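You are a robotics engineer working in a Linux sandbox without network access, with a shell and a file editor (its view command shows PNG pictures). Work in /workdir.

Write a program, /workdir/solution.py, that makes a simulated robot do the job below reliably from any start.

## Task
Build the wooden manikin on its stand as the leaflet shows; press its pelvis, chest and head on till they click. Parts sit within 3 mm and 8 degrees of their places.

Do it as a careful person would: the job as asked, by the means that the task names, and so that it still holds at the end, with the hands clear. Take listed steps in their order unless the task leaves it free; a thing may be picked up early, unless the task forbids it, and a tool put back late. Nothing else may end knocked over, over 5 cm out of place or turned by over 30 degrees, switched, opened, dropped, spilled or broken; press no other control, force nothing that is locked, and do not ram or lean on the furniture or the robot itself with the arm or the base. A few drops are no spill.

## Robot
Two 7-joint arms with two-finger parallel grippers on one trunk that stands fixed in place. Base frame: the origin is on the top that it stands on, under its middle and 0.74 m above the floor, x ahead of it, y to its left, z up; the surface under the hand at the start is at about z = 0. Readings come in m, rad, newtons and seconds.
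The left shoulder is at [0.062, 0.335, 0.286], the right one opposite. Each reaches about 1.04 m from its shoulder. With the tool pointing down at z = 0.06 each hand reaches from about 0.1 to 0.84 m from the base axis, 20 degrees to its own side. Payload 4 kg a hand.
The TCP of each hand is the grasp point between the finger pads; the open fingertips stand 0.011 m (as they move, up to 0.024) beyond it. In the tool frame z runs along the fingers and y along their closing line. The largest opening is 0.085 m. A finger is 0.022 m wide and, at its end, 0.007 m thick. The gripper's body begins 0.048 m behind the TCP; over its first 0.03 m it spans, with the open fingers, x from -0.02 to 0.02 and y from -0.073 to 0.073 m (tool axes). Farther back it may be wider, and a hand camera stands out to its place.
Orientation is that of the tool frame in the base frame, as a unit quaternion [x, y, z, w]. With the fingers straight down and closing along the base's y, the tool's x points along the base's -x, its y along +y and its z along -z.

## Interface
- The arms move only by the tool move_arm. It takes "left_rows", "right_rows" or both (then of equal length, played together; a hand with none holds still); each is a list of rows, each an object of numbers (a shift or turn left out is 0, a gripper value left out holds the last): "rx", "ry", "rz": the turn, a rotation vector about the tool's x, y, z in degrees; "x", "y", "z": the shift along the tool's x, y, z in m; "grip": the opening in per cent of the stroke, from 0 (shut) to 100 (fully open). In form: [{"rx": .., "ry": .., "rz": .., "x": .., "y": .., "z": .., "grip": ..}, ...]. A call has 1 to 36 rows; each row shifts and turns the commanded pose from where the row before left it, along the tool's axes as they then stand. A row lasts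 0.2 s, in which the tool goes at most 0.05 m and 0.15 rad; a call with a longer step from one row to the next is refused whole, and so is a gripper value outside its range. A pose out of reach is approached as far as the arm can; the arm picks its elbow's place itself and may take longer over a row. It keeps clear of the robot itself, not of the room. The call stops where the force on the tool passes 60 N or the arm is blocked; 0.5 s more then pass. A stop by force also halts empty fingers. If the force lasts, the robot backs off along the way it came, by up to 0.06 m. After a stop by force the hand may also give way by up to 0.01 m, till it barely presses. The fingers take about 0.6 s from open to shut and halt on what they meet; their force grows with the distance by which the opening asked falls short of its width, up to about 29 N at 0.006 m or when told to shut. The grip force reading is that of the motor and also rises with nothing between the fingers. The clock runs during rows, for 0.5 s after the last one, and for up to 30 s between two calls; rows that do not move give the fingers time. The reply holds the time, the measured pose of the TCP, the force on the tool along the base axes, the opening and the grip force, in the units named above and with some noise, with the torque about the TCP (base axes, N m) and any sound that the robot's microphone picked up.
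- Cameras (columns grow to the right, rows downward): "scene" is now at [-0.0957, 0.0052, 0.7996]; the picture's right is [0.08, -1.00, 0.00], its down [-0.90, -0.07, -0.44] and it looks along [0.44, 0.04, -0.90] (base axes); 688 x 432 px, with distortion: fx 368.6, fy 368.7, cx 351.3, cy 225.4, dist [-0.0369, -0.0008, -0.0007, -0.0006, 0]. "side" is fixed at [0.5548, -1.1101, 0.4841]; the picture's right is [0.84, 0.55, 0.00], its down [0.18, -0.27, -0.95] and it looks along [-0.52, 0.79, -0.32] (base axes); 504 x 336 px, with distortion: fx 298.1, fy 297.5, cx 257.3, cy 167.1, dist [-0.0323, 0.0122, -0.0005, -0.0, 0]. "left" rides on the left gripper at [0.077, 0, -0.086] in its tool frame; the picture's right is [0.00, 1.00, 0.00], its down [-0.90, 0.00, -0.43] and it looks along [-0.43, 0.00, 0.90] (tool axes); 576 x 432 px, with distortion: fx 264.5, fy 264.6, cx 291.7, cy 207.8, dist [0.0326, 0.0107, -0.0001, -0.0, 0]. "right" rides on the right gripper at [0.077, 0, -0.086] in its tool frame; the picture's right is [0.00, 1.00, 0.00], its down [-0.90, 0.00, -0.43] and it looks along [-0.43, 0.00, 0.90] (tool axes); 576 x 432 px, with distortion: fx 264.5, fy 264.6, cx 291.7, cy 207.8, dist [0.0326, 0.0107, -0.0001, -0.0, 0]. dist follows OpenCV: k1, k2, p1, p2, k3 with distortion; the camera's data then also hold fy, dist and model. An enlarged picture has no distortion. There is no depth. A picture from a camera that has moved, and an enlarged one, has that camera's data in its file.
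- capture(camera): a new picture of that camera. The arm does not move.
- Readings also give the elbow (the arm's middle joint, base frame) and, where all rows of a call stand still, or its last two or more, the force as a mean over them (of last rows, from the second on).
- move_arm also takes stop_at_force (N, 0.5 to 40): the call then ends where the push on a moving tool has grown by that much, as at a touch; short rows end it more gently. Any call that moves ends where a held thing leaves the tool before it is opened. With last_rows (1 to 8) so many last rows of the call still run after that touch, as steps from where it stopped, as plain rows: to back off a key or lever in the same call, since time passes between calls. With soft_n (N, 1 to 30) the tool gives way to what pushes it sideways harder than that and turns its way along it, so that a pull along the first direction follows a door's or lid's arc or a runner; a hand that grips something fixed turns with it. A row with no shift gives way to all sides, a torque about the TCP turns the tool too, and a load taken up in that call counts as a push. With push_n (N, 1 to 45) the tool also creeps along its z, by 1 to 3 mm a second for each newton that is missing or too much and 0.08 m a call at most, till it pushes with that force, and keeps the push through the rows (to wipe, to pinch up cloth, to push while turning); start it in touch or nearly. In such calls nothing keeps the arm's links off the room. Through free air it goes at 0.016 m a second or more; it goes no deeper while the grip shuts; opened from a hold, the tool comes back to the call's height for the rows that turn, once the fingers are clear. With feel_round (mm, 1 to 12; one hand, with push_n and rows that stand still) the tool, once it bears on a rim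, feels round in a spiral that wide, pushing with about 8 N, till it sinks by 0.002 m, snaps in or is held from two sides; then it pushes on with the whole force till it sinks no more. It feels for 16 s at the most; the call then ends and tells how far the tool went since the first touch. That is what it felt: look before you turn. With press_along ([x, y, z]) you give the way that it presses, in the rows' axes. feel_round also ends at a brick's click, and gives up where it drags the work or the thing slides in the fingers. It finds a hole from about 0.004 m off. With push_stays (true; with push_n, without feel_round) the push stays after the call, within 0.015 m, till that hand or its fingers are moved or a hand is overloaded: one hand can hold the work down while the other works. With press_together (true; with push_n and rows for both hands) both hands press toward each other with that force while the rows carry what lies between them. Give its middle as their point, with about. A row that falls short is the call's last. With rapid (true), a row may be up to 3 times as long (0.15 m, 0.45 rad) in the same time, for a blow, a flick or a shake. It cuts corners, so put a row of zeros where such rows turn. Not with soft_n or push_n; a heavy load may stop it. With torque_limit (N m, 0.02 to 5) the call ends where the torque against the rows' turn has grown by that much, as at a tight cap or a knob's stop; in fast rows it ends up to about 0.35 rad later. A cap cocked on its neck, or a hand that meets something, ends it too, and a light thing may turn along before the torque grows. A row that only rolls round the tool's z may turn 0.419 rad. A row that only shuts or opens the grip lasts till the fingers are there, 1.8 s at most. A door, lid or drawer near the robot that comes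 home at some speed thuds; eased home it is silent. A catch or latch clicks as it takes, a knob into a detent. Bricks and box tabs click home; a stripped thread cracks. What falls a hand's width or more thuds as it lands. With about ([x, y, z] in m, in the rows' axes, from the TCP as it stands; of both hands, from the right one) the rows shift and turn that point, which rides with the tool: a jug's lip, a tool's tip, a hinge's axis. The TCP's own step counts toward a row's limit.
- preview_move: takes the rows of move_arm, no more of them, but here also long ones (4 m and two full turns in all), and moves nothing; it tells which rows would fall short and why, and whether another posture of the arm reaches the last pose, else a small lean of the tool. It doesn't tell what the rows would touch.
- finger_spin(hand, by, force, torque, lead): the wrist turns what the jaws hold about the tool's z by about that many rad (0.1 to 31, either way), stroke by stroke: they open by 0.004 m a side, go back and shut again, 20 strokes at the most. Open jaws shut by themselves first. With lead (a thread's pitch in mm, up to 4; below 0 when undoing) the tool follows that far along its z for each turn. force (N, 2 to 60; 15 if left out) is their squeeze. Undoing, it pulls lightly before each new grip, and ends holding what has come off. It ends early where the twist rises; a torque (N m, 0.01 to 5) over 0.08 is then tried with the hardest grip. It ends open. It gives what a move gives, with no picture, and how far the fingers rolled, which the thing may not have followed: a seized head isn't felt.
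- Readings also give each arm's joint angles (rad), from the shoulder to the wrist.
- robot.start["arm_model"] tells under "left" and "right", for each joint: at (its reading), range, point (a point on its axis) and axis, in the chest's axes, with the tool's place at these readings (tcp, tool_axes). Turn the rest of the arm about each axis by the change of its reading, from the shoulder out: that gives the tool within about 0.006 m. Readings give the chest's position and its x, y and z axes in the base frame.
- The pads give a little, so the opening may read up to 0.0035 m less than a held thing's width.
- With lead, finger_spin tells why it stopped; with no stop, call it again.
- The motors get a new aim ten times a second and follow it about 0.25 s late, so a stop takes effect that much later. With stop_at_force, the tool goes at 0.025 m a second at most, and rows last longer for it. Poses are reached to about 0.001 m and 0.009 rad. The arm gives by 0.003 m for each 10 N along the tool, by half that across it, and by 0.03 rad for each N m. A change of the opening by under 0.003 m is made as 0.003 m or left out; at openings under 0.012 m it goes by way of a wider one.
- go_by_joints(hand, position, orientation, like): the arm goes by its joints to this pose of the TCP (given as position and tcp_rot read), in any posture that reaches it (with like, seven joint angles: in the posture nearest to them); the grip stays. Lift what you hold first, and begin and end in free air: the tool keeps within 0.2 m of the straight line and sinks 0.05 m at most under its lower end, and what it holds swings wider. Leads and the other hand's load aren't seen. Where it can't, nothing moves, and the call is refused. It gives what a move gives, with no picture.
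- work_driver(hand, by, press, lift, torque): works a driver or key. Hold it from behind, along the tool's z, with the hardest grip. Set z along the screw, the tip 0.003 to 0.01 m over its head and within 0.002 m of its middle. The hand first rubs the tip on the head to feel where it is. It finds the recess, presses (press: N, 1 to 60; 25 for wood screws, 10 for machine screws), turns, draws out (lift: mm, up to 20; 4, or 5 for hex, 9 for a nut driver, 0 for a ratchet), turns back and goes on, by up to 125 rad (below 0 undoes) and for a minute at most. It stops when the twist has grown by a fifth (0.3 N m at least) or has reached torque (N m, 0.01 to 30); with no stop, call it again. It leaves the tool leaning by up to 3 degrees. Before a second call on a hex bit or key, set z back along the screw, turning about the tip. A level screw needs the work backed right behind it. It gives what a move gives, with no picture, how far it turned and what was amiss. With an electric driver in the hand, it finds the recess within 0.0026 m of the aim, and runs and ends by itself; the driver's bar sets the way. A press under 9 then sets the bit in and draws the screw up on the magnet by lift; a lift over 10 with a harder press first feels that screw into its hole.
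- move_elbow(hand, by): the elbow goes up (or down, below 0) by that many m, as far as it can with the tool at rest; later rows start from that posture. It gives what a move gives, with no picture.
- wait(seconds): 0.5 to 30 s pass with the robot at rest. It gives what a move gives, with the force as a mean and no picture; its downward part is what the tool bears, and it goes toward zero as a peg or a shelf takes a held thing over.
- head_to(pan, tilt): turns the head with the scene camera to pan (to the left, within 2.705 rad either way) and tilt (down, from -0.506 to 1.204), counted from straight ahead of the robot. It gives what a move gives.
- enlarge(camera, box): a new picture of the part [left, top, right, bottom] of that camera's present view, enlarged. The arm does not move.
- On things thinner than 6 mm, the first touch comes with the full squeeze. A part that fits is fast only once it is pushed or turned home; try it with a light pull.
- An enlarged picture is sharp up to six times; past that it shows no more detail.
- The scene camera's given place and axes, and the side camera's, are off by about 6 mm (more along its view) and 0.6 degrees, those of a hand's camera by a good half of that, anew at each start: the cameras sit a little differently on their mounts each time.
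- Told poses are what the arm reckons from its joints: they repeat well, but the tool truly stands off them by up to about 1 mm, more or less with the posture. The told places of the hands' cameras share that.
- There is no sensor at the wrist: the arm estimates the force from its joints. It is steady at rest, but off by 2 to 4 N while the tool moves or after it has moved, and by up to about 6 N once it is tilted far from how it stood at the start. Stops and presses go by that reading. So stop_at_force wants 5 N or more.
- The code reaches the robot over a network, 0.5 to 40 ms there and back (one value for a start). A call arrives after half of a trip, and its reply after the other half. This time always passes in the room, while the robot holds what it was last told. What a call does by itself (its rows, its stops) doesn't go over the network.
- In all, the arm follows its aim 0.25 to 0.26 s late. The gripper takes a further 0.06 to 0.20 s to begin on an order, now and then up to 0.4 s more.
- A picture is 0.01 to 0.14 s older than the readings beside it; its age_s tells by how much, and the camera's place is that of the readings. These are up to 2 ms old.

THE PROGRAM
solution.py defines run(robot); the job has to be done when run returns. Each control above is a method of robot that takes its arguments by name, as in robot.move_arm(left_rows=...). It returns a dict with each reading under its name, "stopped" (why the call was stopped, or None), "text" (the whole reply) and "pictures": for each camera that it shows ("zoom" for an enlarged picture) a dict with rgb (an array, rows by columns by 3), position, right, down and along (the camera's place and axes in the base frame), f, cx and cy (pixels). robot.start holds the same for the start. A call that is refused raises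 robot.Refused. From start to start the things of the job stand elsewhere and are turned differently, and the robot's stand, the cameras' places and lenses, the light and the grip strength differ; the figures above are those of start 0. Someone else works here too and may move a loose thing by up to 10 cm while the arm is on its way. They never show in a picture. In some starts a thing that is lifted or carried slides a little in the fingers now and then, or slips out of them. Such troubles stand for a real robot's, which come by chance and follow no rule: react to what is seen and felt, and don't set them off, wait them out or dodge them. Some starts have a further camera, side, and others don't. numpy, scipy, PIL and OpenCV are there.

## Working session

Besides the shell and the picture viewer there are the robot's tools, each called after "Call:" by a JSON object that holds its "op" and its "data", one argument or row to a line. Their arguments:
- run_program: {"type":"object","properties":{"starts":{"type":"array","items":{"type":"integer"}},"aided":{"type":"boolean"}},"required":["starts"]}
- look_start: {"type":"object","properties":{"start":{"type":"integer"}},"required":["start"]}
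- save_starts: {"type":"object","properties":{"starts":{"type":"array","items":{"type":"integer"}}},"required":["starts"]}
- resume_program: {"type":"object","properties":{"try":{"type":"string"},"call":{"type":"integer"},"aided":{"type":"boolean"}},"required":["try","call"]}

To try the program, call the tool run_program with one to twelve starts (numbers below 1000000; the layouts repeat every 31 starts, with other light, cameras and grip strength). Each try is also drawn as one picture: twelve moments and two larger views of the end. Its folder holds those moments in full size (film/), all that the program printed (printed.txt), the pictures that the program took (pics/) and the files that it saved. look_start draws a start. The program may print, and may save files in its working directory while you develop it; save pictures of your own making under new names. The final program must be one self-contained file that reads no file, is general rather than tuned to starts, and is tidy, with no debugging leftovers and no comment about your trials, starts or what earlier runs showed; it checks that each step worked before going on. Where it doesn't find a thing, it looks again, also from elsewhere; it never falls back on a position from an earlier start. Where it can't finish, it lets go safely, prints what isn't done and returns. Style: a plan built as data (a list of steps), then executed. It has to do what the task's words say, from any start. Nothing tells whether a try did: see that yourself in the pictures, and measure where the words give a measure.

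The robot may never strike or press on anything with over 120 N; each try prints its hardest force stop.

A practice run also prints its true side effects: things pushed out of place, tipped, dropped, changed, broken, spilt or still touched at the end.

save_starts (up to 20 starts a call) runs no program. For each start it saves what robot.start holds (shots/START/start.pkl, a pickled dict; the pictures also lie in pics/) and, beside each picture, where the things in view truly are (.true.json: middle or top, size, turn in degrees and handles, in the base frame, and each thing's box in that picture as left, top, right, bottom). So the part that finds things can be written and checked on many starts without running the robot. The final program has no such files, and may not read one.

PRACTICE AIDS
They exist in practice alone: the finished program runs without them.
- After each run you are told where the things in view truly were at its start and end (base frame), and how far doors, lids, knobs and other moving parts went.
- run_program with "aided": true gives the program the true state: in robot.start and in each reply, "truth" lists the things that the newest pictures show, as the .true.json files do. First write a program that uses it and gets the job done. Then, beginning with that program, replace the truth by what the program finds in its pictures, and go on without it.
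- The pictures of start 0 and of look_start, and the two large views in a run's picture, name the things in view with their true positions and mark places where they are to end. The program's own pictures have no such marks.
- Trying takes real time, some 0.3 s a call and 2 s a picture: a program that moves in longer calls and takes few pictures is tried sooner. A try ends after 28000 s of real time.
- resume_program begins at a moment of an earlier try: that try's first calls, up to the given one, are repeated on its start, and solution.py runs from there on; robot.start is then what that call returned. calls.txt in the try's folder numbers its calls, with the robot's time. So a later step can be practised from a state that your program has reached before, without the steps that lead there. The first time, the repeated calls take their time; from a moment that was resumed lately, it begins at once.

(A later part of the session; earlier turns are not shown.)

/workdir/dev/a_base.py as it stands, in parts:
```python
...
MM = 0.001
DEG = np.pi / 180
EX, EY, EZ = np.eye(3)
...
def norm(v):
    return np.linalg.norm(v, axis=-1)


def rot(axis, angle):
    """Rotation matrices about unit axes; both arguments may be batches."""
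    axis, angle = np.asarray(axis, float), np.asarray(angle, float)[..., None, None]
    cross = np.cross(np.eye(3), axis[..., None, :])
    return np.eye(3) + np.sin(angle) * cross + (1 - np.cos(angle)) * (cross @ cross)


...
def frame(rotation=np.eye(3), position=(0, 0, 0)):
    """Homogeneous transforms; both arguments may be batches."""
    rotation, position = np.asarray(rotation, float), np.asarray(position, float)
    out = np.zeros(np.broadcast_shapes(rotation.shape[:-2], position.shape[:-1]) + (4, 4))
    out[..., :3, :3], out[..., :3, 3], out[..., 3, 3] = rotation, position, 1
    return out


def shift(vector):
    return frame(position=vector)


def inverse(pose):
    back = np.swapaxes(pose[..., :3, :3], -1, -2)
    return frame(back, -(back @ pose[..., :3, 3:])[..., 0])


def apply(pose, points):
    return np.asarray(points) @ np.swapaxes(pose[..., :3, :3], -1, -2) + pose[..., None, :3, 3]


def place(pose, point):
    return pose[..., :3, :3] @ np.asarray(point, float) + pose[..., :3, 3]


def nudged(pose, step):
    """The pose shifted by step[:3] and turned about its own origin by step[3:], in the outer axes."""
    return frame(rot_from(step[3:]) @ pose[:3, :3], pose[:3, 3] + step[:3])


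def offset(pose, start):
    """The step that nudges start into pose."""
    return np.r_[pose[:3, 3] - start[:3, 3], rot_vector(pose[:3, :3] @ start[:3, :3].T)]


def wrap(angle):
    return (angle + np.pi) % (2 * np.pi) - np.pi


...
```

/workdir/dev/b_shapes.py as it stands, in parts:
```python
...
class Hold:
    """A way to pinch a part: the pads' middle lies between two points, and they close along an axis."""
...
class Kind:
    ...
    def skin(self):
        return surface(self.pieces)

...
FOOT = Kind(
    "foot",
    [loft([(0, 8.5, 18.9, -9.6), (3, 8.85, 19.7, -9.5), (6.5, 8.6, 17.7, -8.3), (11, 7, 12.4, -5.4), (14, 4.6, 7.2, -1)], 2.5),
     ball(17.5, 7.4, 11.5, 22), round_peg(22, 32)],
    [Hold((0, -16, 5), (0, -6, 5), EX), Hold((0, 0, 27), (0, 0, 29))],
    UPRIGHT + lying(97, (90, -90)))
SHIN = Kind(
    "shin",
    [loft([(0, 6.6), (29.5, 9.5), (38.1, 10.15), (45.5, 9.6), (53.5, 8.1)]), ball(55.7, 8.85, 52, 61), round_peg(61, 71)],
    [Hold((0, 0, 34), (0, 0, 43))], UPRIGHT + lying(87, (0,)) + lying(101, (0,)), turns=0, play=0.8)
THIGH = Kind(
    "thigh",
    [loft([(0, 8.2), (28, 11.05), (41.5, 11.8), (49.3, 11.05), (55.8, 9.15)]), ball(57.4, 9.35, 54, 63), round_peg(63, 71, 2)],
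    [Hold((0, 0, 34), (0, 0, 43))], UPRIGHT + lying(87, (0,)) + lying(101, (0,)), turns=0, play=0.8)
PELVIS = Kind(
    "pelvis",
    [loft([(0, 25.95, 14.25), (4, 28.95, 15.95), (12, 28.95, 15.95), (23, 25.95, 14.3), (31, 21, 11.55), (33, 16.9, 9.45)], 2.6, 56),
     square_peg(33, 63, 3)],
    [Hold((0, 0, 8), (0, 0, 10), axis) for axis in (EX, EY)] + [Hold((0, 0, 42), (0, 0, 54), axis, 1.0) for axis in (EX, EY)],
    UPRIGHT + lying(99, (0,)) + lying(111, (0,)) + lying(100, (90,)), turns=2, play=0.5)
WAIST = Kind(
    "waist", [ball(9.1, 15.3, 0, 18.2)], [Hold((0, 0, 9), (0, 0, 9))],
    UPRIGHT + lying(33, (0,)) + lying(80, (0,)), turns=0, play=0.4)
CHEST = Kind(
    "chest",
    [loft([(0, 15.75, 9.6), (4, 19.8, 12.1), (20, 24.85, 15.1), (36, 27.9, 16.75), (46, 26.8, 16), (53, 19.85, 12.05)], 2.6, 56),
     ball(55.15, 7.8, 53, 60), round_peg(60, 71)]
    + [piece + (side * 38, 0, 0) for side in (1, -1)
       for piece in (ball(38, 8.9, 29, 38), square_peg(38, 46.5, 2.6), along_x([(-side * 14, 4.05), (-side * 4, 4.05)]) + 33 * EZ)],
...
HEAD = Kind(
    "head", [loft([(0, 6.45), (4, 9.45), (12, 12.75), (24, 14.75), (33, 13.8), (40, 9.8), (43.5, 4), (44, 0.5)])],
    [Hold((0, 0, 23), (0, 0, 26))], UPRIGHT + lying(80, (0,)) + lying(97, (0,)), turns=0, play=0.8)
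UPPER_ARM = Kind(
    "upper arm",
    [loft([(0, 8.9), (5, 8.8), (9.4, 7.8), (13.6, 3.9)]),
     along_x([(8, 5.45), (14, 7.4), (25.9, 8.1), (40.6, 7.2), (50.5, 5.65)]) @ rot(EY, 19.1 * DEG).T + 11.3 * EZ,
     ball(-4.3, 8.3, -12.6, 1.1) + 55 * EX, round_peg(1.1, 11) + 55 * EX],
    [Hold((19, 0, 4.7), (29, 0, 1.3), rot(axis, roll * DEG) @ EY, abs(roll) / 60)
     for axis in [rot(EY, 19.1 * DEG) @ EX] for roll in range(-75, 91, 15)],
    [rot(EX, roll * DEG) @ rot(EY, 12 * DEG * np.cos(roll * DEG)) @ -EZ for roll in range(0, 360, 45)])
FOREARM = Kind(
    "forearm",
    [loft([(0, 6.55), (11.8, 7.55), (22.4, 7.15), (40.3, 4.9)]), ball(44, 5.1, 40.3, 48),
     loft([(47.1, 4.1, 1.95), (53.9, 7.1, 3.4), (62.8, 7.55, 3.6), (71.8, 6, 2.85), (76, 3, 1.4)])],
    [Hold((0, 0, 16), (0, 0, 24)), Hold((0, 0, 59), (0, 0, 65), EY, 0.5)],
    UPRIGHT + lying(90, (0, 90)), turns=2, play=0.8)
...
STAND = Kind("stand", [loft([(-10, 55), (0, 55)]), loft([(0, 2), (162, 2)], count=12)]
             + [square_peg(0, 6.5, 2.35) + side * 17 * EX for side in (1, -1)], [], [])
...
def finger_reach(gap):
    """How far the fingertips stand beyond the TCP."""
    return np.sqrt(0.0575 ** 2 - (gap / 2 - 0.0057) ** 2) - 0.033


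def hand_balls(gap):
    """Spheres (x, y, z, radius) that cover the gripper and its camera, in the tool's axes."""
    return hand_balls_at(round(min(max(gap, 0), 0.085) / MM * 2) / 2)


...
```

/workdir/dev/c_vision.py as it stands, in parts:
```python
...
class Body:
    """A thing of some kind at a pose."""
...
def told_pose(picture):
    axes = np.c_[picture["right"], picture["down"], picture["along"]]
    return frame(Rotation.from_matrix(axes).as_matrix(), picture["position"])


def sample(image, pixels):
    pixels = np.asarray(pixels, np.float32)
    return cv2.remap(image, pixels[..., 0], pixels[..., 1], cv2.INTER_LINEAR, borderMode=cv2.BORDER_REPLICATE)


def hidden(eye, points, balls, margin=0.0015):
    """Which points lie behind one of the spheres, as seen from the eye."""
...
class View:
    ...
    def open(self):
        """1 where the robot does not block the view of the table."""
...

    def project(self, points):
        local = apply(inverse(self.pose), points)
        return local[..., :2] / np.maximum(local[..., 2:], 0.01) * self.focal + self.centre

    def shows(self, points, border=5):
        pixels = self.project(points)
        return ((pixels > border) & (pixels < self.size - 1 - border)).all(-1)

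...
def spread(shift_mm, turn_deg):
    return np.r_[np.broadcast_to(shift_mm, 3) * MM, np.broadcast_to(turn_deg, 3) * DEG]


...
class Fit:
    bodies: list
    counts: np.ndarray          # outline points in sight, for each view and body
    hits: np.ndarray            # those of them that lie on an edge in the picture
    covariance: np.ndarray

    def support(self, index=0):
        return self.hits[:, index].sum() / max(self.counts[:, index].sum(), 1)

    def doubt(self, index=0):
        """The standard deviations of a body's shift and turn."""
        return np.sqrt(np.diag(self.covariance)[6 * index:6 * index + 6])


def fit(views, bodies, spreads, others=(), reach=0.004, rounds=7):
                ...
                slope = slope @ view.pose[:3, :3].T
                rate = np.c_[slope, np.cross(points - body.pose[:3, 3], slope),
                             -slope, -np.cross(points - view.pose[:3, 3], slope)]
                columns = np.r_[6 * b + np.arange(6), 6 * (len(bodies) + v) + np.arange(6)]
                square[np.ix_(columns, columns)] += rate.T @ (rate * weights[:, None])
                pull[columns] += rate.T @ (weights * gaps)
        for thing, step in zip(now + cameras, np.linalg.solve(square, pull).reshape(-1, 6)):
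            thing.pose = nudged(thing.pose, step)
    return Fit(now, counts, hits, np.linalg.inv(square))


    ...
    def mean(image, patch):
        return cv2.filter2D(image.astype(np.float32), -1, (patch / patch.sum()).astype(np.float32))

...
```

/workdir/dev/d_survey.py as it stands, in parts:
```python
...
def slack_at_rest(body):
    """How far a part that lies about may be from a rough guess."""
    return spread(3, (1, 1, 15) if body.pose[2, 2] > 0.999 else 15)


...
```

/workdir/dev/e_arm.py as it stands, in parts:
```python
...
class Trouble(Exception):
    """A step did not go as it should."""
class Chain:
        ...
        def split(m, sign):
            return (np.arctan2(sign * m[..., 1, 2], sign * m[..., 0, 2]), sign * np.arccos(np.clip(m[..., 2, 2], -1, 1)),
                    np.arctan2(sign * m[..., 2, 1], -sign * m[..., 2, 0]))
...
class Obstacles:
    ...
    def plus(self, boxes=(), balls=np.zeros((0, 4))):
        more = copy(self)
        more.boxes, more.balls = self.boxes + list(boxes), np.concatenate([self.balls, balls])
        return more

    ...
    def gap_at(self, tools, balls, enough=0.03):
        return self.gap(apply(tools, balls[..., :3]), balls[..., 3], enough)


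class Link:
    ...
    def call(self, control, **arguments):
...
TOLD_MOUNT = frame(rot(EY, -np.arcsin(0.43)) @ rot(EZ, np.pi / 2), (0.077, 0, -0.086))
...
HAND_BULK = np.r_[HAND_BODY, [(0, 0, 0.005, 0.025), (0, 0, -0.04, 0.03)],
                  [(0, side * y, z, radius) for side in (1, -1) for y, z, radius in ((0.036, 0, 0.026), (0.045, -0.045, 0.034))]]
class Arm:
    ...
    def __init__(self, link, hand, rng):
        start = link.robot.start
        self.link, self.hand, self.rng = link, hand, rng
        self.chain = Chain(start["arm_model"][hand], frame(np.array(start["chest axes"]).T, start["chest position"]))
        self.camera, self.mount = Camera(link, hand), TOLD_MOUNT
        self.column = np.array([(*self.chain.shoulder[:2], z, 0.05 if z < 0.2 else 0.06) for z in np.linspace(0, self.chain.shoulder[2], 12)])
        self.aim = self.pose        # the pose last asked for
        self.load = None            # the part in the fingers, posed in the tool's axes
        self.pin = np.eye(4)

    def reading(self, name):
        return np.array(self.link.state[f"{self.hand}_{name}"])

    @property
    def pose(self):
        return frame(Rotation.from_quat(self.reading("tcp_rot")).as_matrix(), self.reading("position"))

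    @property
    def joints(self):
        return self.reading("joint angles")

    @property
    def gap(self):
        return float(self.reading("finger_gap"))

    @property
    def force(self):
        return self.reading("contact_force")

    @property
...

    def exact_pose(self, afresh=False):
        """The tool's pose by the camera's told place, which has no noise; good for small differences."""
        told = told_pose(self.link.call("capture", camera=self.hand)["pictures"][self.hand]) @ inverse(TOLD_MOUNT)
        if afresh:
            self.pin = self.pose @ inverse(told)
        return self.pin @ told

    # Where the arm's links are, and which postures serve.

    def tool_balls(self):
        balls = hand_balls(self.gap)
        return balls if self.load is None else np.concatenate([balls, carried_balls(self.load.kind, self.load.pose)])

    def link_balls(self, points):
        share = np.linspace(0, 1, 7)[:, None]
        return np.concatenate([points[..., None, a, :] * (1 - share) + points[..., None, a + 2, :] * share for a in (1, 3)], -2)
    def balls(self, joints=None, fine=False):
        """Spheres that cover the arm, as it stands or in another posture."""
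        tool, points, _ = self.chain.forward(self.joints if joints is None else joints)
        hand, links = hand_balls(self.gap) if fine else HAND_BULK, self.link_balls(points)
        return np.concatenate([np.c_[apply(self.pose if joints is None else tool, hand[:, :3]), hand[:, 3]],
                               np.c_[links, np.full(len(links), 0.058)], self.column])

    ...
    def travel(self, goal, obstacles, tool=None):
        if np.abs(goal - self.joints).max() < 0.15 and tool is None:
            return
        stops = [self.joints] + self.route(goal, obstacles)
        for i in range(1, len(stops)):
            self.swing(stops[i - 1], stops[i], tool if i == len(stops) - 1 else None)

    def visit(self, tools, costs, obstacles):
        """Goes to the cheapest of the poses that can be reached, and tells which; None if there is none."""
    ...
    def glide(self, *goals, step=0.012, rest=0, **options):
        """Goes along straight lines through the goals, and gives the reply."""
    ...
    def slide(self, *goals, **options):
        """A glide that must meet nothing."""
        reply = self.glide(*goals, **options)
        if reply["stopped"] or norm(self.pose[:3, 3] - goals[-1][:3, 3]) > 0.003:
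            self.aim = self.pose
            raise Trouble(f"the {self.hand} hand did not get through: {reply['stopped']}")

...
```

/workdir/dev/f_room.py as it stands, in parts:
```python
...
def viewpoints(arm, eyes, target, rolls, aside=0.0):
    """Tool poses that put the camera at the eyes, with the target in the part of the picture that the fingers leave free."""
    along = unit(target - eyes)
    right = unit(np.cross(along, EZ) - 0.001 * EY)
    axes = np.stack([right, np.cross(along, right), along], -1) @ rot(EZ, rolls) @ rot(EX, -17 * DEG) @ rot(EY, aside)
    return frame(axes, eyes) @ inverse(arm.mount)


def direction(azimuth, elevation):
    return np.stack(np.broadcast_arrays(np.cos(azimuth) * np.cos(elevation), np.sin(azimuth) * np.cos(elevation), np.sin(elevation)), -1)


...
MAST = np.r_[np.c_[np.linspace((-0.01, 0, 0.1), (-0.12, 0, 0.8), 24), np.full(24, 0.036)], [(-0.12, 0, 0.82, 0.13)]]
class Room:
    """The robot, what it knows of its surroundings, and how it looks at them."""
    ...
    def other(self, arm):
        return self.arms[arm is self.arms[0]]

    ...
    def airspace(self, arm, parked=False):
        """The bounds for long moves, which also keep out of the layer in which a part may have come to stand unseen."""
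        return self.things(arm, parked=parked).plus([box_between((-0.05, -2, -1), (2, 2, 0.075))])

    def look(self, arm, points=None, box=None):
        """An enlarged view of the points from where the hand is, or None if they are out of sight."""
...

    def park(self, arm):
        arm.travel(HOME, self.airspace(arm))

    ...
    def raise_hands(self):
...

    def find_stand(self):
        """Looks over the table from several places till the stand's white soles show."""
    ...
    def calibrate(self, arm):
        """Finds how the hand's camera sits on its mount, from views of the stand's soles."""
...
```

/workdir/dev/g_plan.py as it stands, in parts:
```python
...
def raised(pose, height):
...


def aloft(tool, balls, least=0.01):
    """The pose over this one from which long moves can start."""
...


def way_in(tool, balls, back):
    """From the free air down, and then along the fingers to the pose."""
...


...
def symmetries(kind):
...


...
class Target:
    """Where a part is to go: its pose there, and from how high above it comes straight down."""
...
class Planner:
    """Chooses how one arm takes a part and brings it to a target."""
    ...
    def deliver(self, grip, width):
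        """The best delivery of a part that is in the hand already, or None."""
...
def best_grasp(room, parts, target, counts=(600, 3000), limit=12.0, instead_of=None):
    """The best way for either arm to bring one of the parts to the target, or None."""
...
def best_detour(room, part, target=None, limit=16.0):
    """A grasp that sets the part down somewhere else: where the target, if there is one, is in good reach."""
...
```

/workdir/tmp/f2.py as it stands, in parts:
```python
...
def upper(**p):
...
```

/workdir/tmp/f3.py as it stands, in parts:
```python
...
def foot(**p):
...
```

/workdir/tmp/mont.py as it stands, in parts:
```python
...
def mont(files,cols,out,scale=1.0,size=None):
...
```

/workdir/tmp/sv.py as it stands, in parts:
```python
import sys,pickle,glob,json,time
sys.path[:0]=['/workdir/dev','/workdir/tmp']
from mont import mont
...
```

```bash
cd /workdir/dev; python - <<'E'
s=open('b_shapes.py').read()
s=s.replace('''    [Hold((19, 0, 4.7), (29, 0, 1.3), rot(axis, roll * DEG) @ EY, abs(roll) / 60)
     for axis in [rot(EY, 19.1 * DEG) @ EX] for roll in range(-75, 91, 15)],''','''    [Hold((19, 0, 4.7), (29, 0, 1.3), rot(rot(EY, 19.1 * DEG) @ EX, roll * DEG) @ EY, abs(roll) / 60) for roll in range(-75, 91, 15)]
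    + [Hold((0, 0, 3), (0, 0, 5), rot(EZ, turn * DEG) @ EY, abs(turn) / 60) for turn in (-40, -20, 0, 20, 40)]
    + [Hold((55, 0, -4.3), (55, 0, -4.3), None, 3.0)] * 2,''')
open('b_shapes.py','w').write(s)

s=open('c_vision.py').read()
s=s.replace('''    def project(self, points):
        local''','''    def within(self, pose):
        """The same view in the axes of a pose."""
        view, back = copy(self), inverse(pose)
        view.pose, view.screens = back @ self.pose, np.c_[apply(back, self.screens[:, :3]), self.screens[:, 3]]
        return view

    def project(self, points):
        local''')
s=s.replace('''    def doubt(self, index=0):
        """The standard deviations of a body's shift and turn."""
        return np.sqrt(np.diag(self.covariance)[6 * index:6 * index + 6])
''','''    def doubt(self, point):
        """How unsure it is where the first body's point lies beside the second body, the worst way along the level."""
        rate = np.hstack([sign * np.c_[np.eye(3), np.cross(point - body.pose[:3, 3], np.eye(3))] for sign, body in zip((1, -1), self.bodies)])[:2]
        return np.sqrt(np.linalg.eigvalsh(rate @ self.covariance[:12, :12] @ rate.T)[-1])
''')
open('c_vision.py','w').write(s)

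s=open('e_arm.py').read()
s=s.replace('''        self.pin = np.eye(4)
''','''        self.trail = []             # the poses that lead back to the free air
''')
a=s.index("    def exact_pose("); b=s.index("    # Where the arm's links are")
s=s[:a]+'''    @property
    def holding(self):
        return self.load is not None and self.gap > 0.002

    def exact_pose(self):
        """The tool's pose by the camera's told place: a little off, but without noise, so good for small differences."""
        return told_pose(self.link.call("capture", camera=self.hand)["pictures"][self.hand]) @ inverse(TOLD_MOUNT)

'''+s[b:]
s+='''
    def enter(self, *goals, **options):
        """A slide out of the free air, which can be retraced."""
        for goal in goals:
            self.trail.append(self.aim)
            self.slide(goal, **options)

    def withdraw(self):
        trail, self.trail = self.trail[::-1], []
        if trail:
            self.slide(*trail)
'''
open('e_arm.py','w').write(s)

s=open('f_room.py').read()
s=s.replace('''    def park(self, arm):
''','''    def watch(self, arm, points, taken, keep_off=np.zeros((0, 4))):
        """A view of the points from the side, across the directions that are taken already; None if there is none to be had."""
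        target = points.mean(0)
        azimuth, elevation, distance = self.rng.uniform((-np.pi, 10 * DEG, 0.19), (np.pi, 45 * DEG, 0.34), (500, 3)).T
        eyes = target + distance[:, None] * direction(azimuth, elevation)
        tools = viewpoints(arm, eyes, target, self.rng.uniform(-np.pi, np.pi, 500))
        costs = 8 * distance + 2 * np.abs(elevation - 25 * DEG)
        for view in taken:
            costs += 4 * np.cos(azimuth - np.arctan2(*(view.pose[:2, 3] - target[:2])[::-1])) ** 2
        obstacles = self.airspace(arm).plus(balls=keep_off)
        stretch = norm(place(tools, -arm.chain.wrist * EZ) - arm.chain.shoulder)
        free = np.flatnonzero((stretch > 0.27) & (stretch < 0.73) & (obstacles.gap_at(tools, HAND_BULK) > 0.025))
        screens = np.concatenate([MAST, arm.column, self.other(arm).balls(fine=True)])
        costs[free] += [6 * hidden(eyes[i], points, screens).mean() for i in free]
        if not len(free) or arm.visit(tools[free], costs[free], obstacles) is None:
            return None
        return self.look(arm, points)

    def park(self, arm):
''')
open('f_room.py','w').write(s)
E
cat > h_job.py <<'E'
from g_plan import *


# ---------------------------------------------------------------- the plan

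@dataclass(eq=False)
class Put:
    """Puts a part on the peg or pegs of the parts under it. Figures are in mm, in the stand's axes."""
    kind: Kind
    side: float
    height: float
    peg: float                  # how far the peg stands up into the part
    on: tuple = ()              # the steps whose parts bear it; the stand, if none
    turned: bool = False

    @property
    def seat(self):
        return frame(rot(EZ, np.pi * self.turned), np.array([self.side, 0, self.height]) * MM)

    def __str__(self):
        return f"put on the {('', 'left ', 'right ')[int(np.sign(self.side))]}{self.kind.name}"


@dataclass(eq=False)
class Press:
    """Presses a part home till it clicks."""
    put: Put

    def __str__(self):
        return f"press the {self.put.kind.name} till it clicks"


def make_plan():
    feet = [Put(FOOT, side * 17, 0, 6.5) for side in (1, -1)]
    shins = [Put(SHIN, foot.side, 22, 10, (foot,)) for foot in feet]
    thighs = [Put(THIGH, shin.side, 83, 10, (shin,)) for shin in shins]
    pelvis = Put(PELVIS, 0, 146, 16, tuple(thighs))
    waist = Put(WAIST, 0, 179, 30, (pelvis,))
    chest = Put(CHEST, 0, 197, 12, (pelvis,))
    head = Put(HEAD, 0, 257, 11, (chest,))
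    upper_arms = [Put(UPPER_ARM, side * 38, 235, 8.5, (chest,), side < 0) for side in (1, -1)]
    forearms = [Put(FOREARM, np.sign(upper.side) * 93, 236.1, 10, (upper,)) for upper in upper_arms]
    return [*feet, *shins, *thighs, pelvis, Press(pelvis), waist, chest, Press(chest), head, Press(head), *upper_arms, *forearms]


# ---------------------------------------------------------------- taking and setting down

def yaw_of(pose):
    return np.arctan2(pose[1, 0] - pose[0, 1], pose[0, 0] + pose[1, 1])


def nearest_twin(pose, kind, like):
    """Of the poses in which a part looks the same, the one that is turned most like another."""
    twins = pose @ symmetries(kind)
    return twins[np.einsum("nij,ij->n", twins[:, :3, :3], like[:3, :3]).argmax()]


def surroundings(body, margin=0.006):
    return body.middle + (body.skin[::20] - body.middle) * (1 + margin / body.kind.radius)


class Handler:
    """Takes loose parts and sets them down."""

    def __init__(self, room):
        self.room = room

    def others(self, *bodies):
        return [body for body in self.room.loose + self.room.built if body not in bodies]

    def check_unmoved(self, arm, part):
        """Makes sure that the parts round this one still lie where they were seen."""
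        near = [body for body in self.room.loose if norm(body.middle - part.middle) < 0.17]
        view = self.room.look(arm, np.concatenate([surroundings(body) for body in near]))
        for body in near if view else []:
            points = apply(body.pose, body.kind.core)
            points = points[view.shows(points) & ~hidden(view.pose[:3, 3], points, view.screens, 0.004)]
            if len(points) > 0.5 * len(body.kind.core) and sample(view.wood, view.project(points)[None]).mean() < 0.5:
                raise Trouble(f"the {body.kind.name} is no longer where it was")

    def pick(self, grasp):
        room, arm, part = self.room, grasp.arm, grasp.part
        room.park(room.other(arm))
        arm.grip(grasp.gap)
        above, stage, tool = way_in(part.pose @ inverse(grasp.grip), hand_balls(grasp.gap), 0.045)
        arm.travel(grasp.posture, room.airspace(arm), above)
        self.check_unmoved(arm, part)
        views = [room.look(arm, surroundings(part))]
        arm.enter(stage)
        views.append(room.look(arm, surroundings(part)))
        result = fit([view for view in views if view], [part], [slack_at_rest(part) * (0.7, 0.7, 0.2, 0.3, 0.3, 0.4)], self.others(part))
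        if result.support() < 0.5:
            raise Trouble(f"the {part.kind.name} does not lie as it seemed to")
        seen = result.bodies[0]
        tool = shift(seen.middle - part.middle) @ tool
        part.pose = seen.pose
        arm.slide(tool @ shift(-0.02 * EZ))
        arm.glide(tool, stop_at_force=8)
        if norm(arm.pose[:3, 3] - tool[:3, 3]) > 0.002:
            raise Trouble(f"the fingers met something beside the {part.kind.name}")
        arm.grip(0)
        if abs(arm.gap - grasp.width + 0.001) > 0.004:
            arm.grip(grasp.gap)
            raise Trouble(f"the fingers did not close on the {part.kind.name}")
        grip = inverse(arm.pose) @ part.pose
        grip[1, 3] += place(grasp.grip, part.kind.middle)[1] - place(grip, part.kind.middle)[1]
        arm.load = Body(part.kind, grip)
        room.loose.remove(part)
        arm.trail = [aloft(arm.aim, arm.tool_balls())]
        arm.slide(raised(arm.aim, 0.012), step=0.004)
        arm.withdraw()
        self.check_load(arm)

    def check_load(self, arm):
        """Looks how the part sits in the fingers now."""
        if not arm.holding:
            raise Trouble(f"the {arm.load.kind.name} has left the fingers")
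        load = arm.load
        view = self.room.look(arm, surroundings(arm.carried, 0.012)).within(arm.pose)
        pinch = shift((0, 0, finger_reach(arm.gap) - 0.008))
        sag = -arm.pose[2, :3] * (1, 0, 1)
        slips = [(0, 0)] + [(turn, drop) for turn in (0, 15, -15, 30, -30, 50, -50, 75, -75) for drop in (0, 0.004, 0.009)][1:]
        best = None
        for turn, drop in slips:
            guess = Body(load.kind, shift(drop * sag) @ pinch @ frame(rot(EY, turn * DEG)) @ inverse(pinch) @ load.pose)
            result = fit([view], [guess], [spread((1.5, 1, 1.5), (3, 8, 3))], reach=0.003, rounds=6)
            if best is None or result.support() > best.support() + 0.05:
                best = result
            if best.support() > 0.7:
                break
        if best.support() > 0.45 and best.hits.sum() > 20:
            arm.load = best.bodies[0]

    def bring(self, arm, target):
        """Carries the part till it hovers over the target, and gives the delivery."""
        for _ in range(3):
            load = arm.load
            delivery = Planner(self.room, arm, arm.carried, target, parked=False).deliver(load.pose, arm.gap + 0.001)
            if delivery is None:
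                break
            arm.travel(delivery.posture, self.room.airspace(arm), delivery.way[0])
            self.check_load(arm)
            if norm(apply(arm.load.pose, load.kind.core) - apply(load.pose, load.kind.core)).max() < 0.003:
                arm.enter(*delivery.way[1:])
                return delivery
        raise Trouble(f"the {arm.load.kind.name} cannot be brought to its place as it is held")

    def let_go(self, arm, gap):
        """Opens the fingers and draws them away, and gives the part as it was left."""
        part = arm.carried
        arm.grip(gap)
        arm.load = None
        arm.trail = way_in(arm.aim, hand_balls(gap), 0.05)[:2]
        arm.slide(arm.trail.pop())
        return part

    def set_down(self, arm, target):
        room = self.room
        delivery = self.bring(arm, target)
        arm.glide(raised(arm.aim, -target.rise - 0.001), step=0.003, stop_at_force=5)
        if not arm.holding:
            raise Trouble(f"the {arm.load.kind.name} has left the fingers")
        part = self.let_go(arm, delivery.gap)
        room.loose.append(part)
        views = [room.look(arm, surroundings(part, 0.012))]
        arm.withdraw()
        views.append(room.look(arm, surroundings(part, 0.012)))
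        result = fit([view for view in views if view], [part], [slack_at_rest(part) * (1, 1, 0.3, 0.5, 0.5, 1)], self.others(part))
        if result.support() < 0.7:
            raise Trouble(f"the {part.kind.name} did not stay as it was set down")
        part.pose = result.bodies[0].pose


# ---------------------------------------------------------------- building

HOVER = 0.005       # over the peg while the part is measured
NEAR = 0.002        # over the peg while it is brought in line


class Builder(Handler):
    """Carries out the plan's steps."""

    def __init__(self, room, plan):
        super().__init__(room)
        self.plan, self.placed = plan, {}

    def survey(self):
        self.room.survey([step.kind for step in self.plan if isinstance(step, Put) and step not in self.placed])

    def bearers(self, step):
        return [self.placed[below] for below in step.on] or [self.room.stand]

    def place_of(self, step, bearers):
        """Where the step's part belongs, by where the things that bear it are."""
        seats = [below.seat for below in step.on] or [np.eye(4)]
        tips = [place(body.pose @ inverse(seat) @ step.seat, step.peg * MM * EZ) for body, seat in zip(bearers, seats)]
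        yaw = yaw_of(self.room.stand.pose @ step.seat)
        if bearers[0].kind in (STAND, PELVIS, CHEST):
            bearer_yaw = yaw_of(bearers[0].pose @ inverse(seats[0]) @ step.seat)
            yaw = bearer_yaw + np.clip(wrap(yaw - bearer_yaw), -DEG, DEG)
        return frame(rot(EZ, yaw), np.mean(tips, 0) - step.peg * MM * EZ)

    def target_of(self, step):
        return Target(self.place_of(step, self.bearers(step)), step.peg * MM + HOVER, symmetries(step.kind))

    def choose(self, step, target):
        """A grasp that brings a part of the step's kind to its place, or at least to where that gets easier."""
        parts = [body for body in self.room.loose if body.kind is step.kind]
        if not parts:
            raise Trouble(f"no {step.kind.name} is to be seen")
        best = best_grasp(self.room, parts, target)
        for part in parts:
            if best is None or best.cost > 7:
                best = best_detour(self.room, part, target, 16 if best is None else best.cost - 2) or best
        if best is None:
            neighbours = sorted(self.room.loose, key=lambda body: min(norm(body.middle - part.middle) for part in parts))
            for neighbour in neighbours[:len(parts) + 2]:
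                best = best or best_detour(self.room, neighbour, limit=20)
        if best is None:
            raise Trouble(f"no hand can take the {step.kind.name}")
        return best

    def joint_points(self, step, part):
        """Points of a part and of what bears it, as far as they lie round the joint."""
        points = np.concatenate([surroundings(body) for body in [part] + self.bearers(step)])
        return points[norm(points - part.pose[:3, 3]) < 0.06]

    def measure(self, step, part, bearers, views, slack):
        """Fits a part and what bears it to the same pictures."""
        spreads = [slack] + [spread(1, 0.2 if body.kind is STAND else (0.7, 0.7, 1.5)) for body in bearers]
        return fit([view for view in views if view], [part] + bearers, spreads, self.others(part, *self.bearers(step)), 0.003)

    def sight(self, arm, step):
        """Measures the hovering part against its peg, from as many sides as it takes."""
        room, part = self.room, arm.carried
        points = self.joint_points(step, part)
        keep_off = np.concatenate([np.c_[apply(pose, HAND_BULK[:, :3]), HAND_BULK[:, 3]]
                                   for pose in arm.trail + [raised(arm.aim, -step.peg * MM) @ shift(-0.05 * EZ)]])
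        own, views = room.look(arm, points), []
        for _ in range(4):
            views += filter(None, [room.watch(room.other(arm), points, views, keep_off)])
            if len(views) > 1:
                result = self.measure(step, part, self.bearers(step), views + [own], spread(1.5, 4))
                if min(result.support(0), result.support(1)) > 0.4 and result.doubt(part.pose[:3, 3]) < step.kind.play / 3:
                    return result
        raise Trouble(f"the {step.kind.name} and its peg cannot be seen well enough")

    def settle(self, arm, goal, play):
        """Brings the held part's mouth over the goal more finely than the arm's least step, by trying till it lands well."""
        start, origin = arm.exact_pose(), arm.pose
        tool, mouth = goal @ inverse(arm.load.pose), arm.load.pose[:3, 3]
        arm.slide(tool)
        for tries in range(25):
            now = arm.exact_pose()
            now = frame(now[:3, :3] @ start[:3, :3].T @ origin[:3, :3], origin[:3, 3] + now[:3, 3] - start[:3, 3])
            miss = (goal[:3, 3] - place(now, mouth)) * (1, 1, 0)
            off = np.abs(miss) > play * (0.4 + 0.02 * tries)
            if not off.any():
                break
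            aim = nudged(frame(now[:3, :3], (*now[:2, 3], tool[2, 3])), np.r_[miss * off, 0, 0, 0])
            arm.slide(shift(off * self.room.rng.uniform(0.0012, 0.003, 3) * self.room.rng.choice((-1, 1), 3)) @ aim, aim)
        return now

    def seat(self, arm, step, target):
        room, watcher = self.room, self.room.other(arm)
        delivery = self.bring(arm, target)
        for tries in range(4):
            result = self.sight(arm, step)
            part, *bearers = result.bodies
            arm.load = Body(step.kind, inverse(arm.pose) @ part.pose)
            home = self.place_of(step, bearers)
            home = frame(rot(EZ, yaw_of(part.pose)), home[:3, 3]) if step.kind.turns == 0 else nearest_twin(home, step.kind, part.pose)
            now = self.settle(arm, raised(home, step.peg * MM + NEAR), step.kind.play)
            way = place(now, arm.load.pose[:3, 3])[2] - home[2, 3] - 0.0006
            arm.trail.append(raised(now, HOVER - NEAR))
            arm.glide(raised(now, -way), step=0.03, stop_at_force=6)
            if not arm.holding:
                raise Trouble(f"the {step.kind.name} has left the fingers")
            seen = self.measure(step, arm.carried, bearers, [room.look(each, self.joint_points(step, part)) for each in (watcher, arm)],
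                                spread((0.5, 0.5, 2), 2))
            if seen.bodies[0].pose[2, 3] - self.place_of(step, seen.bodies[1:])[2, 3] < 0.0035:
                break
            arm.slide(arm.trail.pop())
        else:
            raise Trouble(f"the {step.kind.name} does not go on its peg")
        self.let_go(arm, delivery.gap)
        part = Body(step.kind, home)
        seen = self.measure(step, part, bearers, [room.look(each, self.joint_points(step, part)) for each in (watcher, arm)],
                            spread((0.5, 0.5, 2), 2))
        arm.withdraw()
        if seen.support() < 0.4:
            raise Trouble(f"the {step.kind.name} did not stay on its peg")
        part.pose = nearest_twin(seen.bodies[0].pose, step.kind, room.stand.pose @ step.seat)
        for body, fitted in zip(self.bearers(step), seen.bodies[1:]):
            if body.kind is not STAND:
                body.pose = fitted.pose
        self.placed[step] = part
        room.built.append(part)

    def put(self, step):
        while step not in self.placed:
            target = self.target_of(step)
            grasp = self.choose(step, target)
            self.pick(grasp)
            if grasp.target is target:
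                self.seat(grasp.arm, step, target)
            else:
                self.set_down(grasp.arm, grasp.target)
E
cat > dbg.py <<'E'
"""Development wrapper: logs calls and fits."""
import sys,time,pickle,traceback,functools,os
sys.path.insert(0,'/workdir/tmp')
import numpy as np, cv2
cv2.setNumThreads(1)
from mont import mont
np.set_printoptions(precision=2,suppress=True,linewidth=200)
T0=time.time(); F=None; DEPTH=[0]; N=[0]; NF=[0]; STATE={}
def P(*a):
    global F
    if F is None: F=open('log.txt','w')
    print(f'{time.time()-T0:5.0f} c{N[0]:<4d}'+' '*DEPTH[0],*a,file=F,flush=True)
def short(x):
    if hasattr(x,'hand') and hasattr(x,'chain'): return x.hand
    if hasattr(x,'kind') and hasattr(x,'middle'): return f'{x.kind.name}@{x.middle*1e3}'
    if type(x).__name__ in('Put','Press'): return str(x)
    if type(x).__name__=='Grasp':
        t=x.part.pose@np.linalg.inv(x.grip)
        return f'G({x.arm.hand} {short(x.part)} w{x.width*1e3:.1f} gap{x.gap*1e3:.1f} cost{x.cost:.1f} z{t[:3,2]} rise{x.target.rise*1e3:.0f})'
    if isinstance(x,float): return '%.4f'%x
    return ''
def trace(cls,name):
    f=getattr(cls,name)
    @functools.wraps(f)
    def g(self,*a,**k):
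        P(name,*[short(x) for x in a]); DEPTH[0]+=1
        try: return f(self,*a,**k)
        except Exception as e:
            if not getattr(e,'told',0):
                e.told=1; P('!!',type(e).__name__,e)
                if type(e).__name__!='Trouble': P(traceback.format_exc())
            raise
        finally: DEPTH[0]-=1
    setattr(cls,name,g)
def install(M,pics=True):
    """M: dict of module globals that hold the names."""
    Link=M['Link']; call=Link.call
    def call2(self,control,**k):
        N[0]+=1; STATE['link']=self
        r=call(self,control,**k)
        snd=[l for l in r.get('text','').split('\n') if 'sound' in l.lower() or 'hear' in l.lower()]
        if r.get('stopped') or snd or 'stop_at_force' in k or 'push_n' in k:
            h=k.get('hand') or ('left' if 'left_rows' in k else 'right')
            P('  >',control,h,{a:b for a,b in k.items() if not a.endswith('rows') and a not in('position','orientation','like')},r.get('stopped'),snd,'pos',np.array(r[h+'_position'])*1e3,'F',np.array(r[h+'_contact_force']))
        return r
    Link.call=call2
    for c,names in (('Room','find_stand calibrate survey'),('Handler','pick check_load bring let_go set_down'),('Builder','choose sight settle seat put press recover inspect')):
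        for n in names.split():
            if n in vars(M[c]): trace(M[c],n)
    fit=M['fit']; offset=M['offset']
    def fit2(views,bodies,spreads,*a,**k):
        r=fit(views,bodies,spreads,*a,**k)
        who=sys._getframe(1).f_code.co_name
        if who in('identify','match_marks'): return r
        NF[0]+=1
        P(f'fit{NF[0]}',who,' | '.join(f'{b.kind.name} d{np.round(1e3*(n.middle-b.middle),1)} r{np.round(np.degrees(offset(n.pose,b.pose)[3:]),1)} '+','.join('%d/%d'%(h,c) for h,c in zip(r.hits[:,i],r.counts[:,i])) for i,(b,n) in enumerate(zip(bodies,r.bodies))),
          'doubt %.3f'%(1e3*r.doubt(r.bodies[0].pose[:3,3])) if len(bodies)>1 else '')
        if pics and views:
            ims=[]
            for v in r.views:
                im=v.rgb[...,::-1].copy(); im=(255*(im/255.)**0.7).astype(np.uint8)
                for b in r.bodies:
                    tr=M['mark_outline'] if b.kind is M['STAND'] else M['outline']
                    p,_=tr(v,b,np.zeros(im.shape[:2],np.uint8))
                    if len(p):
                        hid=M['hidden'](v.pose[:3,3],p,v.screens)
                        for q,h in zip(v.project(p),hid): cv2.circle(im,tuple((q.clip(-1e4,1e4)*16).astype(int).tolist()),16,(255,0,0) if h else (0,255,0),-1,cv2.LINE_AA,4)
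                ims.append(im)
            os.makedirs('fits',exist_ok=True); mont(ims,len(ims),f'fits/{NF[0]}.jpg',size=(480,400))
        return r
    M['fit']=fit2
E
python - <<'E'
s=open('/workdir/dev/c_vision.py').read()
s=s.replace("    bodies: list\n    counts","    bodies: list\n    views: list\n    counts").replace("return Fit(now, counts,","return Fit(now, cameras, counts,")
open('/workdir/dev/c_vision.py','w').write(s)
E
cat > /workdir/solution.py <<'E'
import sys
sys.path.insert(0,'/workdir/dev')
import h_job, dbg
from h_job import *
dbg.install(vars(h_job))
def run(robot):
    try:
        room=Room(robot); plan=make_plan(); B=Builder(room,plan)
        room.raise_hands(); room.find_stand()
        for a in sorted(room.arms,key=lambda a:-norm(a.chain.shoulder-room.stand.pose[:3,3])): room.calibrate(a)
        B.survey(); dbg.P([dbg.short(b) for b in room.loose])
        for step in plan[:7]: B.put(step)
    except Exception as e: dbg.P('END',repr(e))
E
cd /workdir; python -c "import solution"
```

```text
(no output)
```

Call:
{"op": "run_program", "data": {
  "starts": [1,4]
}}

```text
start 1: the program ran to its end; ended at 256 s after 91 calls; force stops 0; side effects: mk foot1 is still touched; picture: runs/012_start1/film.png
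truly, at the start (base frame, m): manikin foot middle [0.163, 0.123, 0.016], turned -94.0 degrees; manikin shin middle [0.174, 0.264, 0.036], turned 56.0 degrees; manikin thigh middle [0.213, 0.222, 0.05], turned 73.0 degrees; manikin foot middle [0.168, -0.261, 0.016], turned -32.0 degrees; manikin shin middle [0.121, 0.199, 0.036], turned -40.0 degrees; manikin thigh middle [0.435, -0.176, 0.036], turned 158.0 degrees; manikin waist middle [0.427, 0.192, 0.009], turned -45.0 degrees; manikin upper arm middle [0.409, 0.337, 0.008], turned 9.0 degrees; manikin forearm middle [0.281, -0.153, 0.052], turned -90.0 degrees; manikin upper arm middle [0.158, -0.15, 0.008], turned -42.0 degrees; manikin forearm middle [0.281, -0.223, 0.052], turned -90.0 degrees; manikin pelvis middle [0.14, -0.027, 0.013], turned 6.0 degrees; manikin chest middle [0.417, -0.27, 0.017], turned -128.0 degrees; manikin head middle [0.438, 0.059, 0.014], turned 89.0 degrees; manikin leaflet middle [0.584, 0.053, 0.133], turned -87.0 degrees; peg board middle [0.283, -0.15, 0.021], turned -90.0 degrees
truly, at the end (base frame, m): manikin foot middle [0.163, 0.123, 0.016], turned -94.0 degrees; manikin shin middle [0.174, 0.264, 0.036], turned 56.0 degrees; manikin thigh middle [0.213, 0.222, 0.05], turned 73.0 degrees; manikin foot middle [0.24, 0.024, 0.038], turned -89.0 degrees; manikin shin middle [0.121, 0.199, 0.036], turned -40.0 degrees; manikin thigh middle [0.435, -0.176, 0.036], turned 158.0 degrees; manikin waist middle [0.427, 0.192, 0.009], turned -45.0 degrees; manikin upper arm middle [0.409, 0.337, 0.008], turned 9.0 degrees; manikin forearm middle [0.281, -0.153, 0.052], turned -90.0 degrees; manikin upper arm middle [0.158, -0.15, 0.008], turned -42.0 degrees; manikin forearm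 middle [0.281, -0.223, 0.052], turned -90.0 degrees; manikin pelvis middle [0.14, -0.027, 0.013], turned 6.0 degrees; manikin chest middle [0.417, -0.27, 0.017], turned -128.0 degrees; manikin head middle [0.438, 0.059, 0.014], turned 89.0 degrees; manikin stand middle [0.25, 0.04, 0.086], turned -90.0 degrees; peg board middle [0.283, -0.15, 0.021], turned -90.0 degrees

start 4: the program ran to its end; ended at 280 s after 92 calls; force stops 0; side effects: none; picture: runs/012_start4/film.png
truly, at the start (base frame, m): manikin foot middle [0.16, 0.02, 0.016], turned -153.0 degrees; manikin shin middle [0.127, -0.038, 0.036], turned -107.0 degrees; manikin thigh middle [0.234, 0.293, 0.05], turned -178.0 degrees; manikin foot middle [0.246, -0.206, 0.016], turned 113.0 degrees; manikin shin middle [0.413, -0.024, 0.036], turned 36.0 degrees; manikin thigh middle [0.406, 0.263, 0.036], turned 113.0 degrees; manikin waist middle [0.293, 0.376, 0.023], turned 55.0 degrees; manikin upper arm middle [0.132, 0.17, 0.008], turned -154.0 degrees; manikin forearm middle [0.281, -0.053, 0.052], turned -90.0 degrees; manikin upper arm middle [0.203, -0.115, 0.022], turned -105.0 degrees; manikin forearm middle [0.281, -0.123, 0.052], turned -90.0 degrees; manikin pelvis middle [0.142, 0.453, 0.013], turned 137.0 degrees; manikin chest middle [0.433, 0.166, 0.017], turned -59.0 degrees; manikin head middle [0.389, 0.369, 0.014], turned -61.0 degrees; manikin leaflet middle [0.577, 0.177, 0.133], turned -85.0 degrees; peg board middle [0.283, -0.05, 0.021], turned -90.0 degrees
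truly, at the end (base frame, m): manikin foot middle [0.16, 0.02, 0.016], turned -153.0 degrees; manikin shin middle [0.127, -0.038, 0.036], turned -107.0 degrees; manikin thigh middle [0.234, 0.293, 0.05], turned -178.0 degrees; manikin foot middle [0.18, -0.169, 0.016], turned 131.0 degrees; manikin shin middle [0.413, -0.024, 0.036], turned 36.0 degrees; manikin thigh middle [0.406, 0.263, 0.036], turned 113.0 degrees; manikin waist middle [0.293, 0.376, 0.023], turned 55.0 degrees; manikin upper arm middle [0.132, 0.17, 0.008], turned -154.0 degrees; manikin forearm middle [0.281, -0.053, 0.052], turned -90.0 degrees; manikin upper arm middle [0.203, -0.115, 0.022], turned -105.0 degrees; manikin forearm middle [0.281, -0.123, 0.052], turned -90.0 degrees; manikin pelvis middle [0.142, 0.453, 0.013], turned 137.0 degrees; manikin chest middle [0.433, 0.166, 0.017], turned -59.0 degrees; manikin head middle [0.389, 0.369, 0.014], turned -61.0 degrees; peg board middle [0.283, -0.05, 0.021], turned -90.0 degrees; top rail middle [0.288, -0.375, 0.007], turned 0.0 degrees
```

```bash
cd /workdir/runs; cut -c1-260 012_start1/log.txt | head -70
```

```text
    2 c2    find_stand
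    6 c6    calibrate right
   23 c22   calibrate left
   41 c40   survey 
   73 c72   ['chest@[ 417.35 -270.87   15.7 ]', 'pelvis@[139.86 -27.61  11.51]', 'head@[438.79  58.12  14.26]', 'thigh@[ 434.77 -176.34   35.5 ]', 'thigh@[213.19 222.06  49.14]', 'upper arm@[ 157.86 -150.28    6.63]', 'waist@[427.47 191.51   8.03]', 'upper arm
   73 c72   put put on the left foot
   73 c72    choose put on the left foot 
   73 c72    pick G(left foot@[ 167.79 -261.48   15.63] w5.5 gap10.5 cost1.9 z[-0.39  0.08 -0.92] rise12)
   78 c79     fit1 pick foot d[0.3 0.5 0.2] r[-0.3  0.3 -0.3] 130/133,134/138 
   79 c81       > move_arm left {'stop_at_force': 8} None [] pos [ 180.5 -253.9   45.9] F [-0.4 -1.   0.5]
   80 c84     check_load left
   81 c85      fit2 check_load foot d[ 0.2  0.2 -0.4] r[ 0.2 -1.4 -1.1] 84/88 
   81 c85    seat left put on the left foot 
   81 c85     bring left 
   83 c87      check_load left
   83 c88       fit3 check_load foot d[ 0.1 -0.  -0.2] r[-0.4 -0.4 -0.4] 66/87 
   84 c90     sight left put on the left foot
   87 c91      !! Trouble the foot and its peg cannot be seen well enough
   87 c91   END Trouble('the foot and its peg cannot be seen well enough')
```

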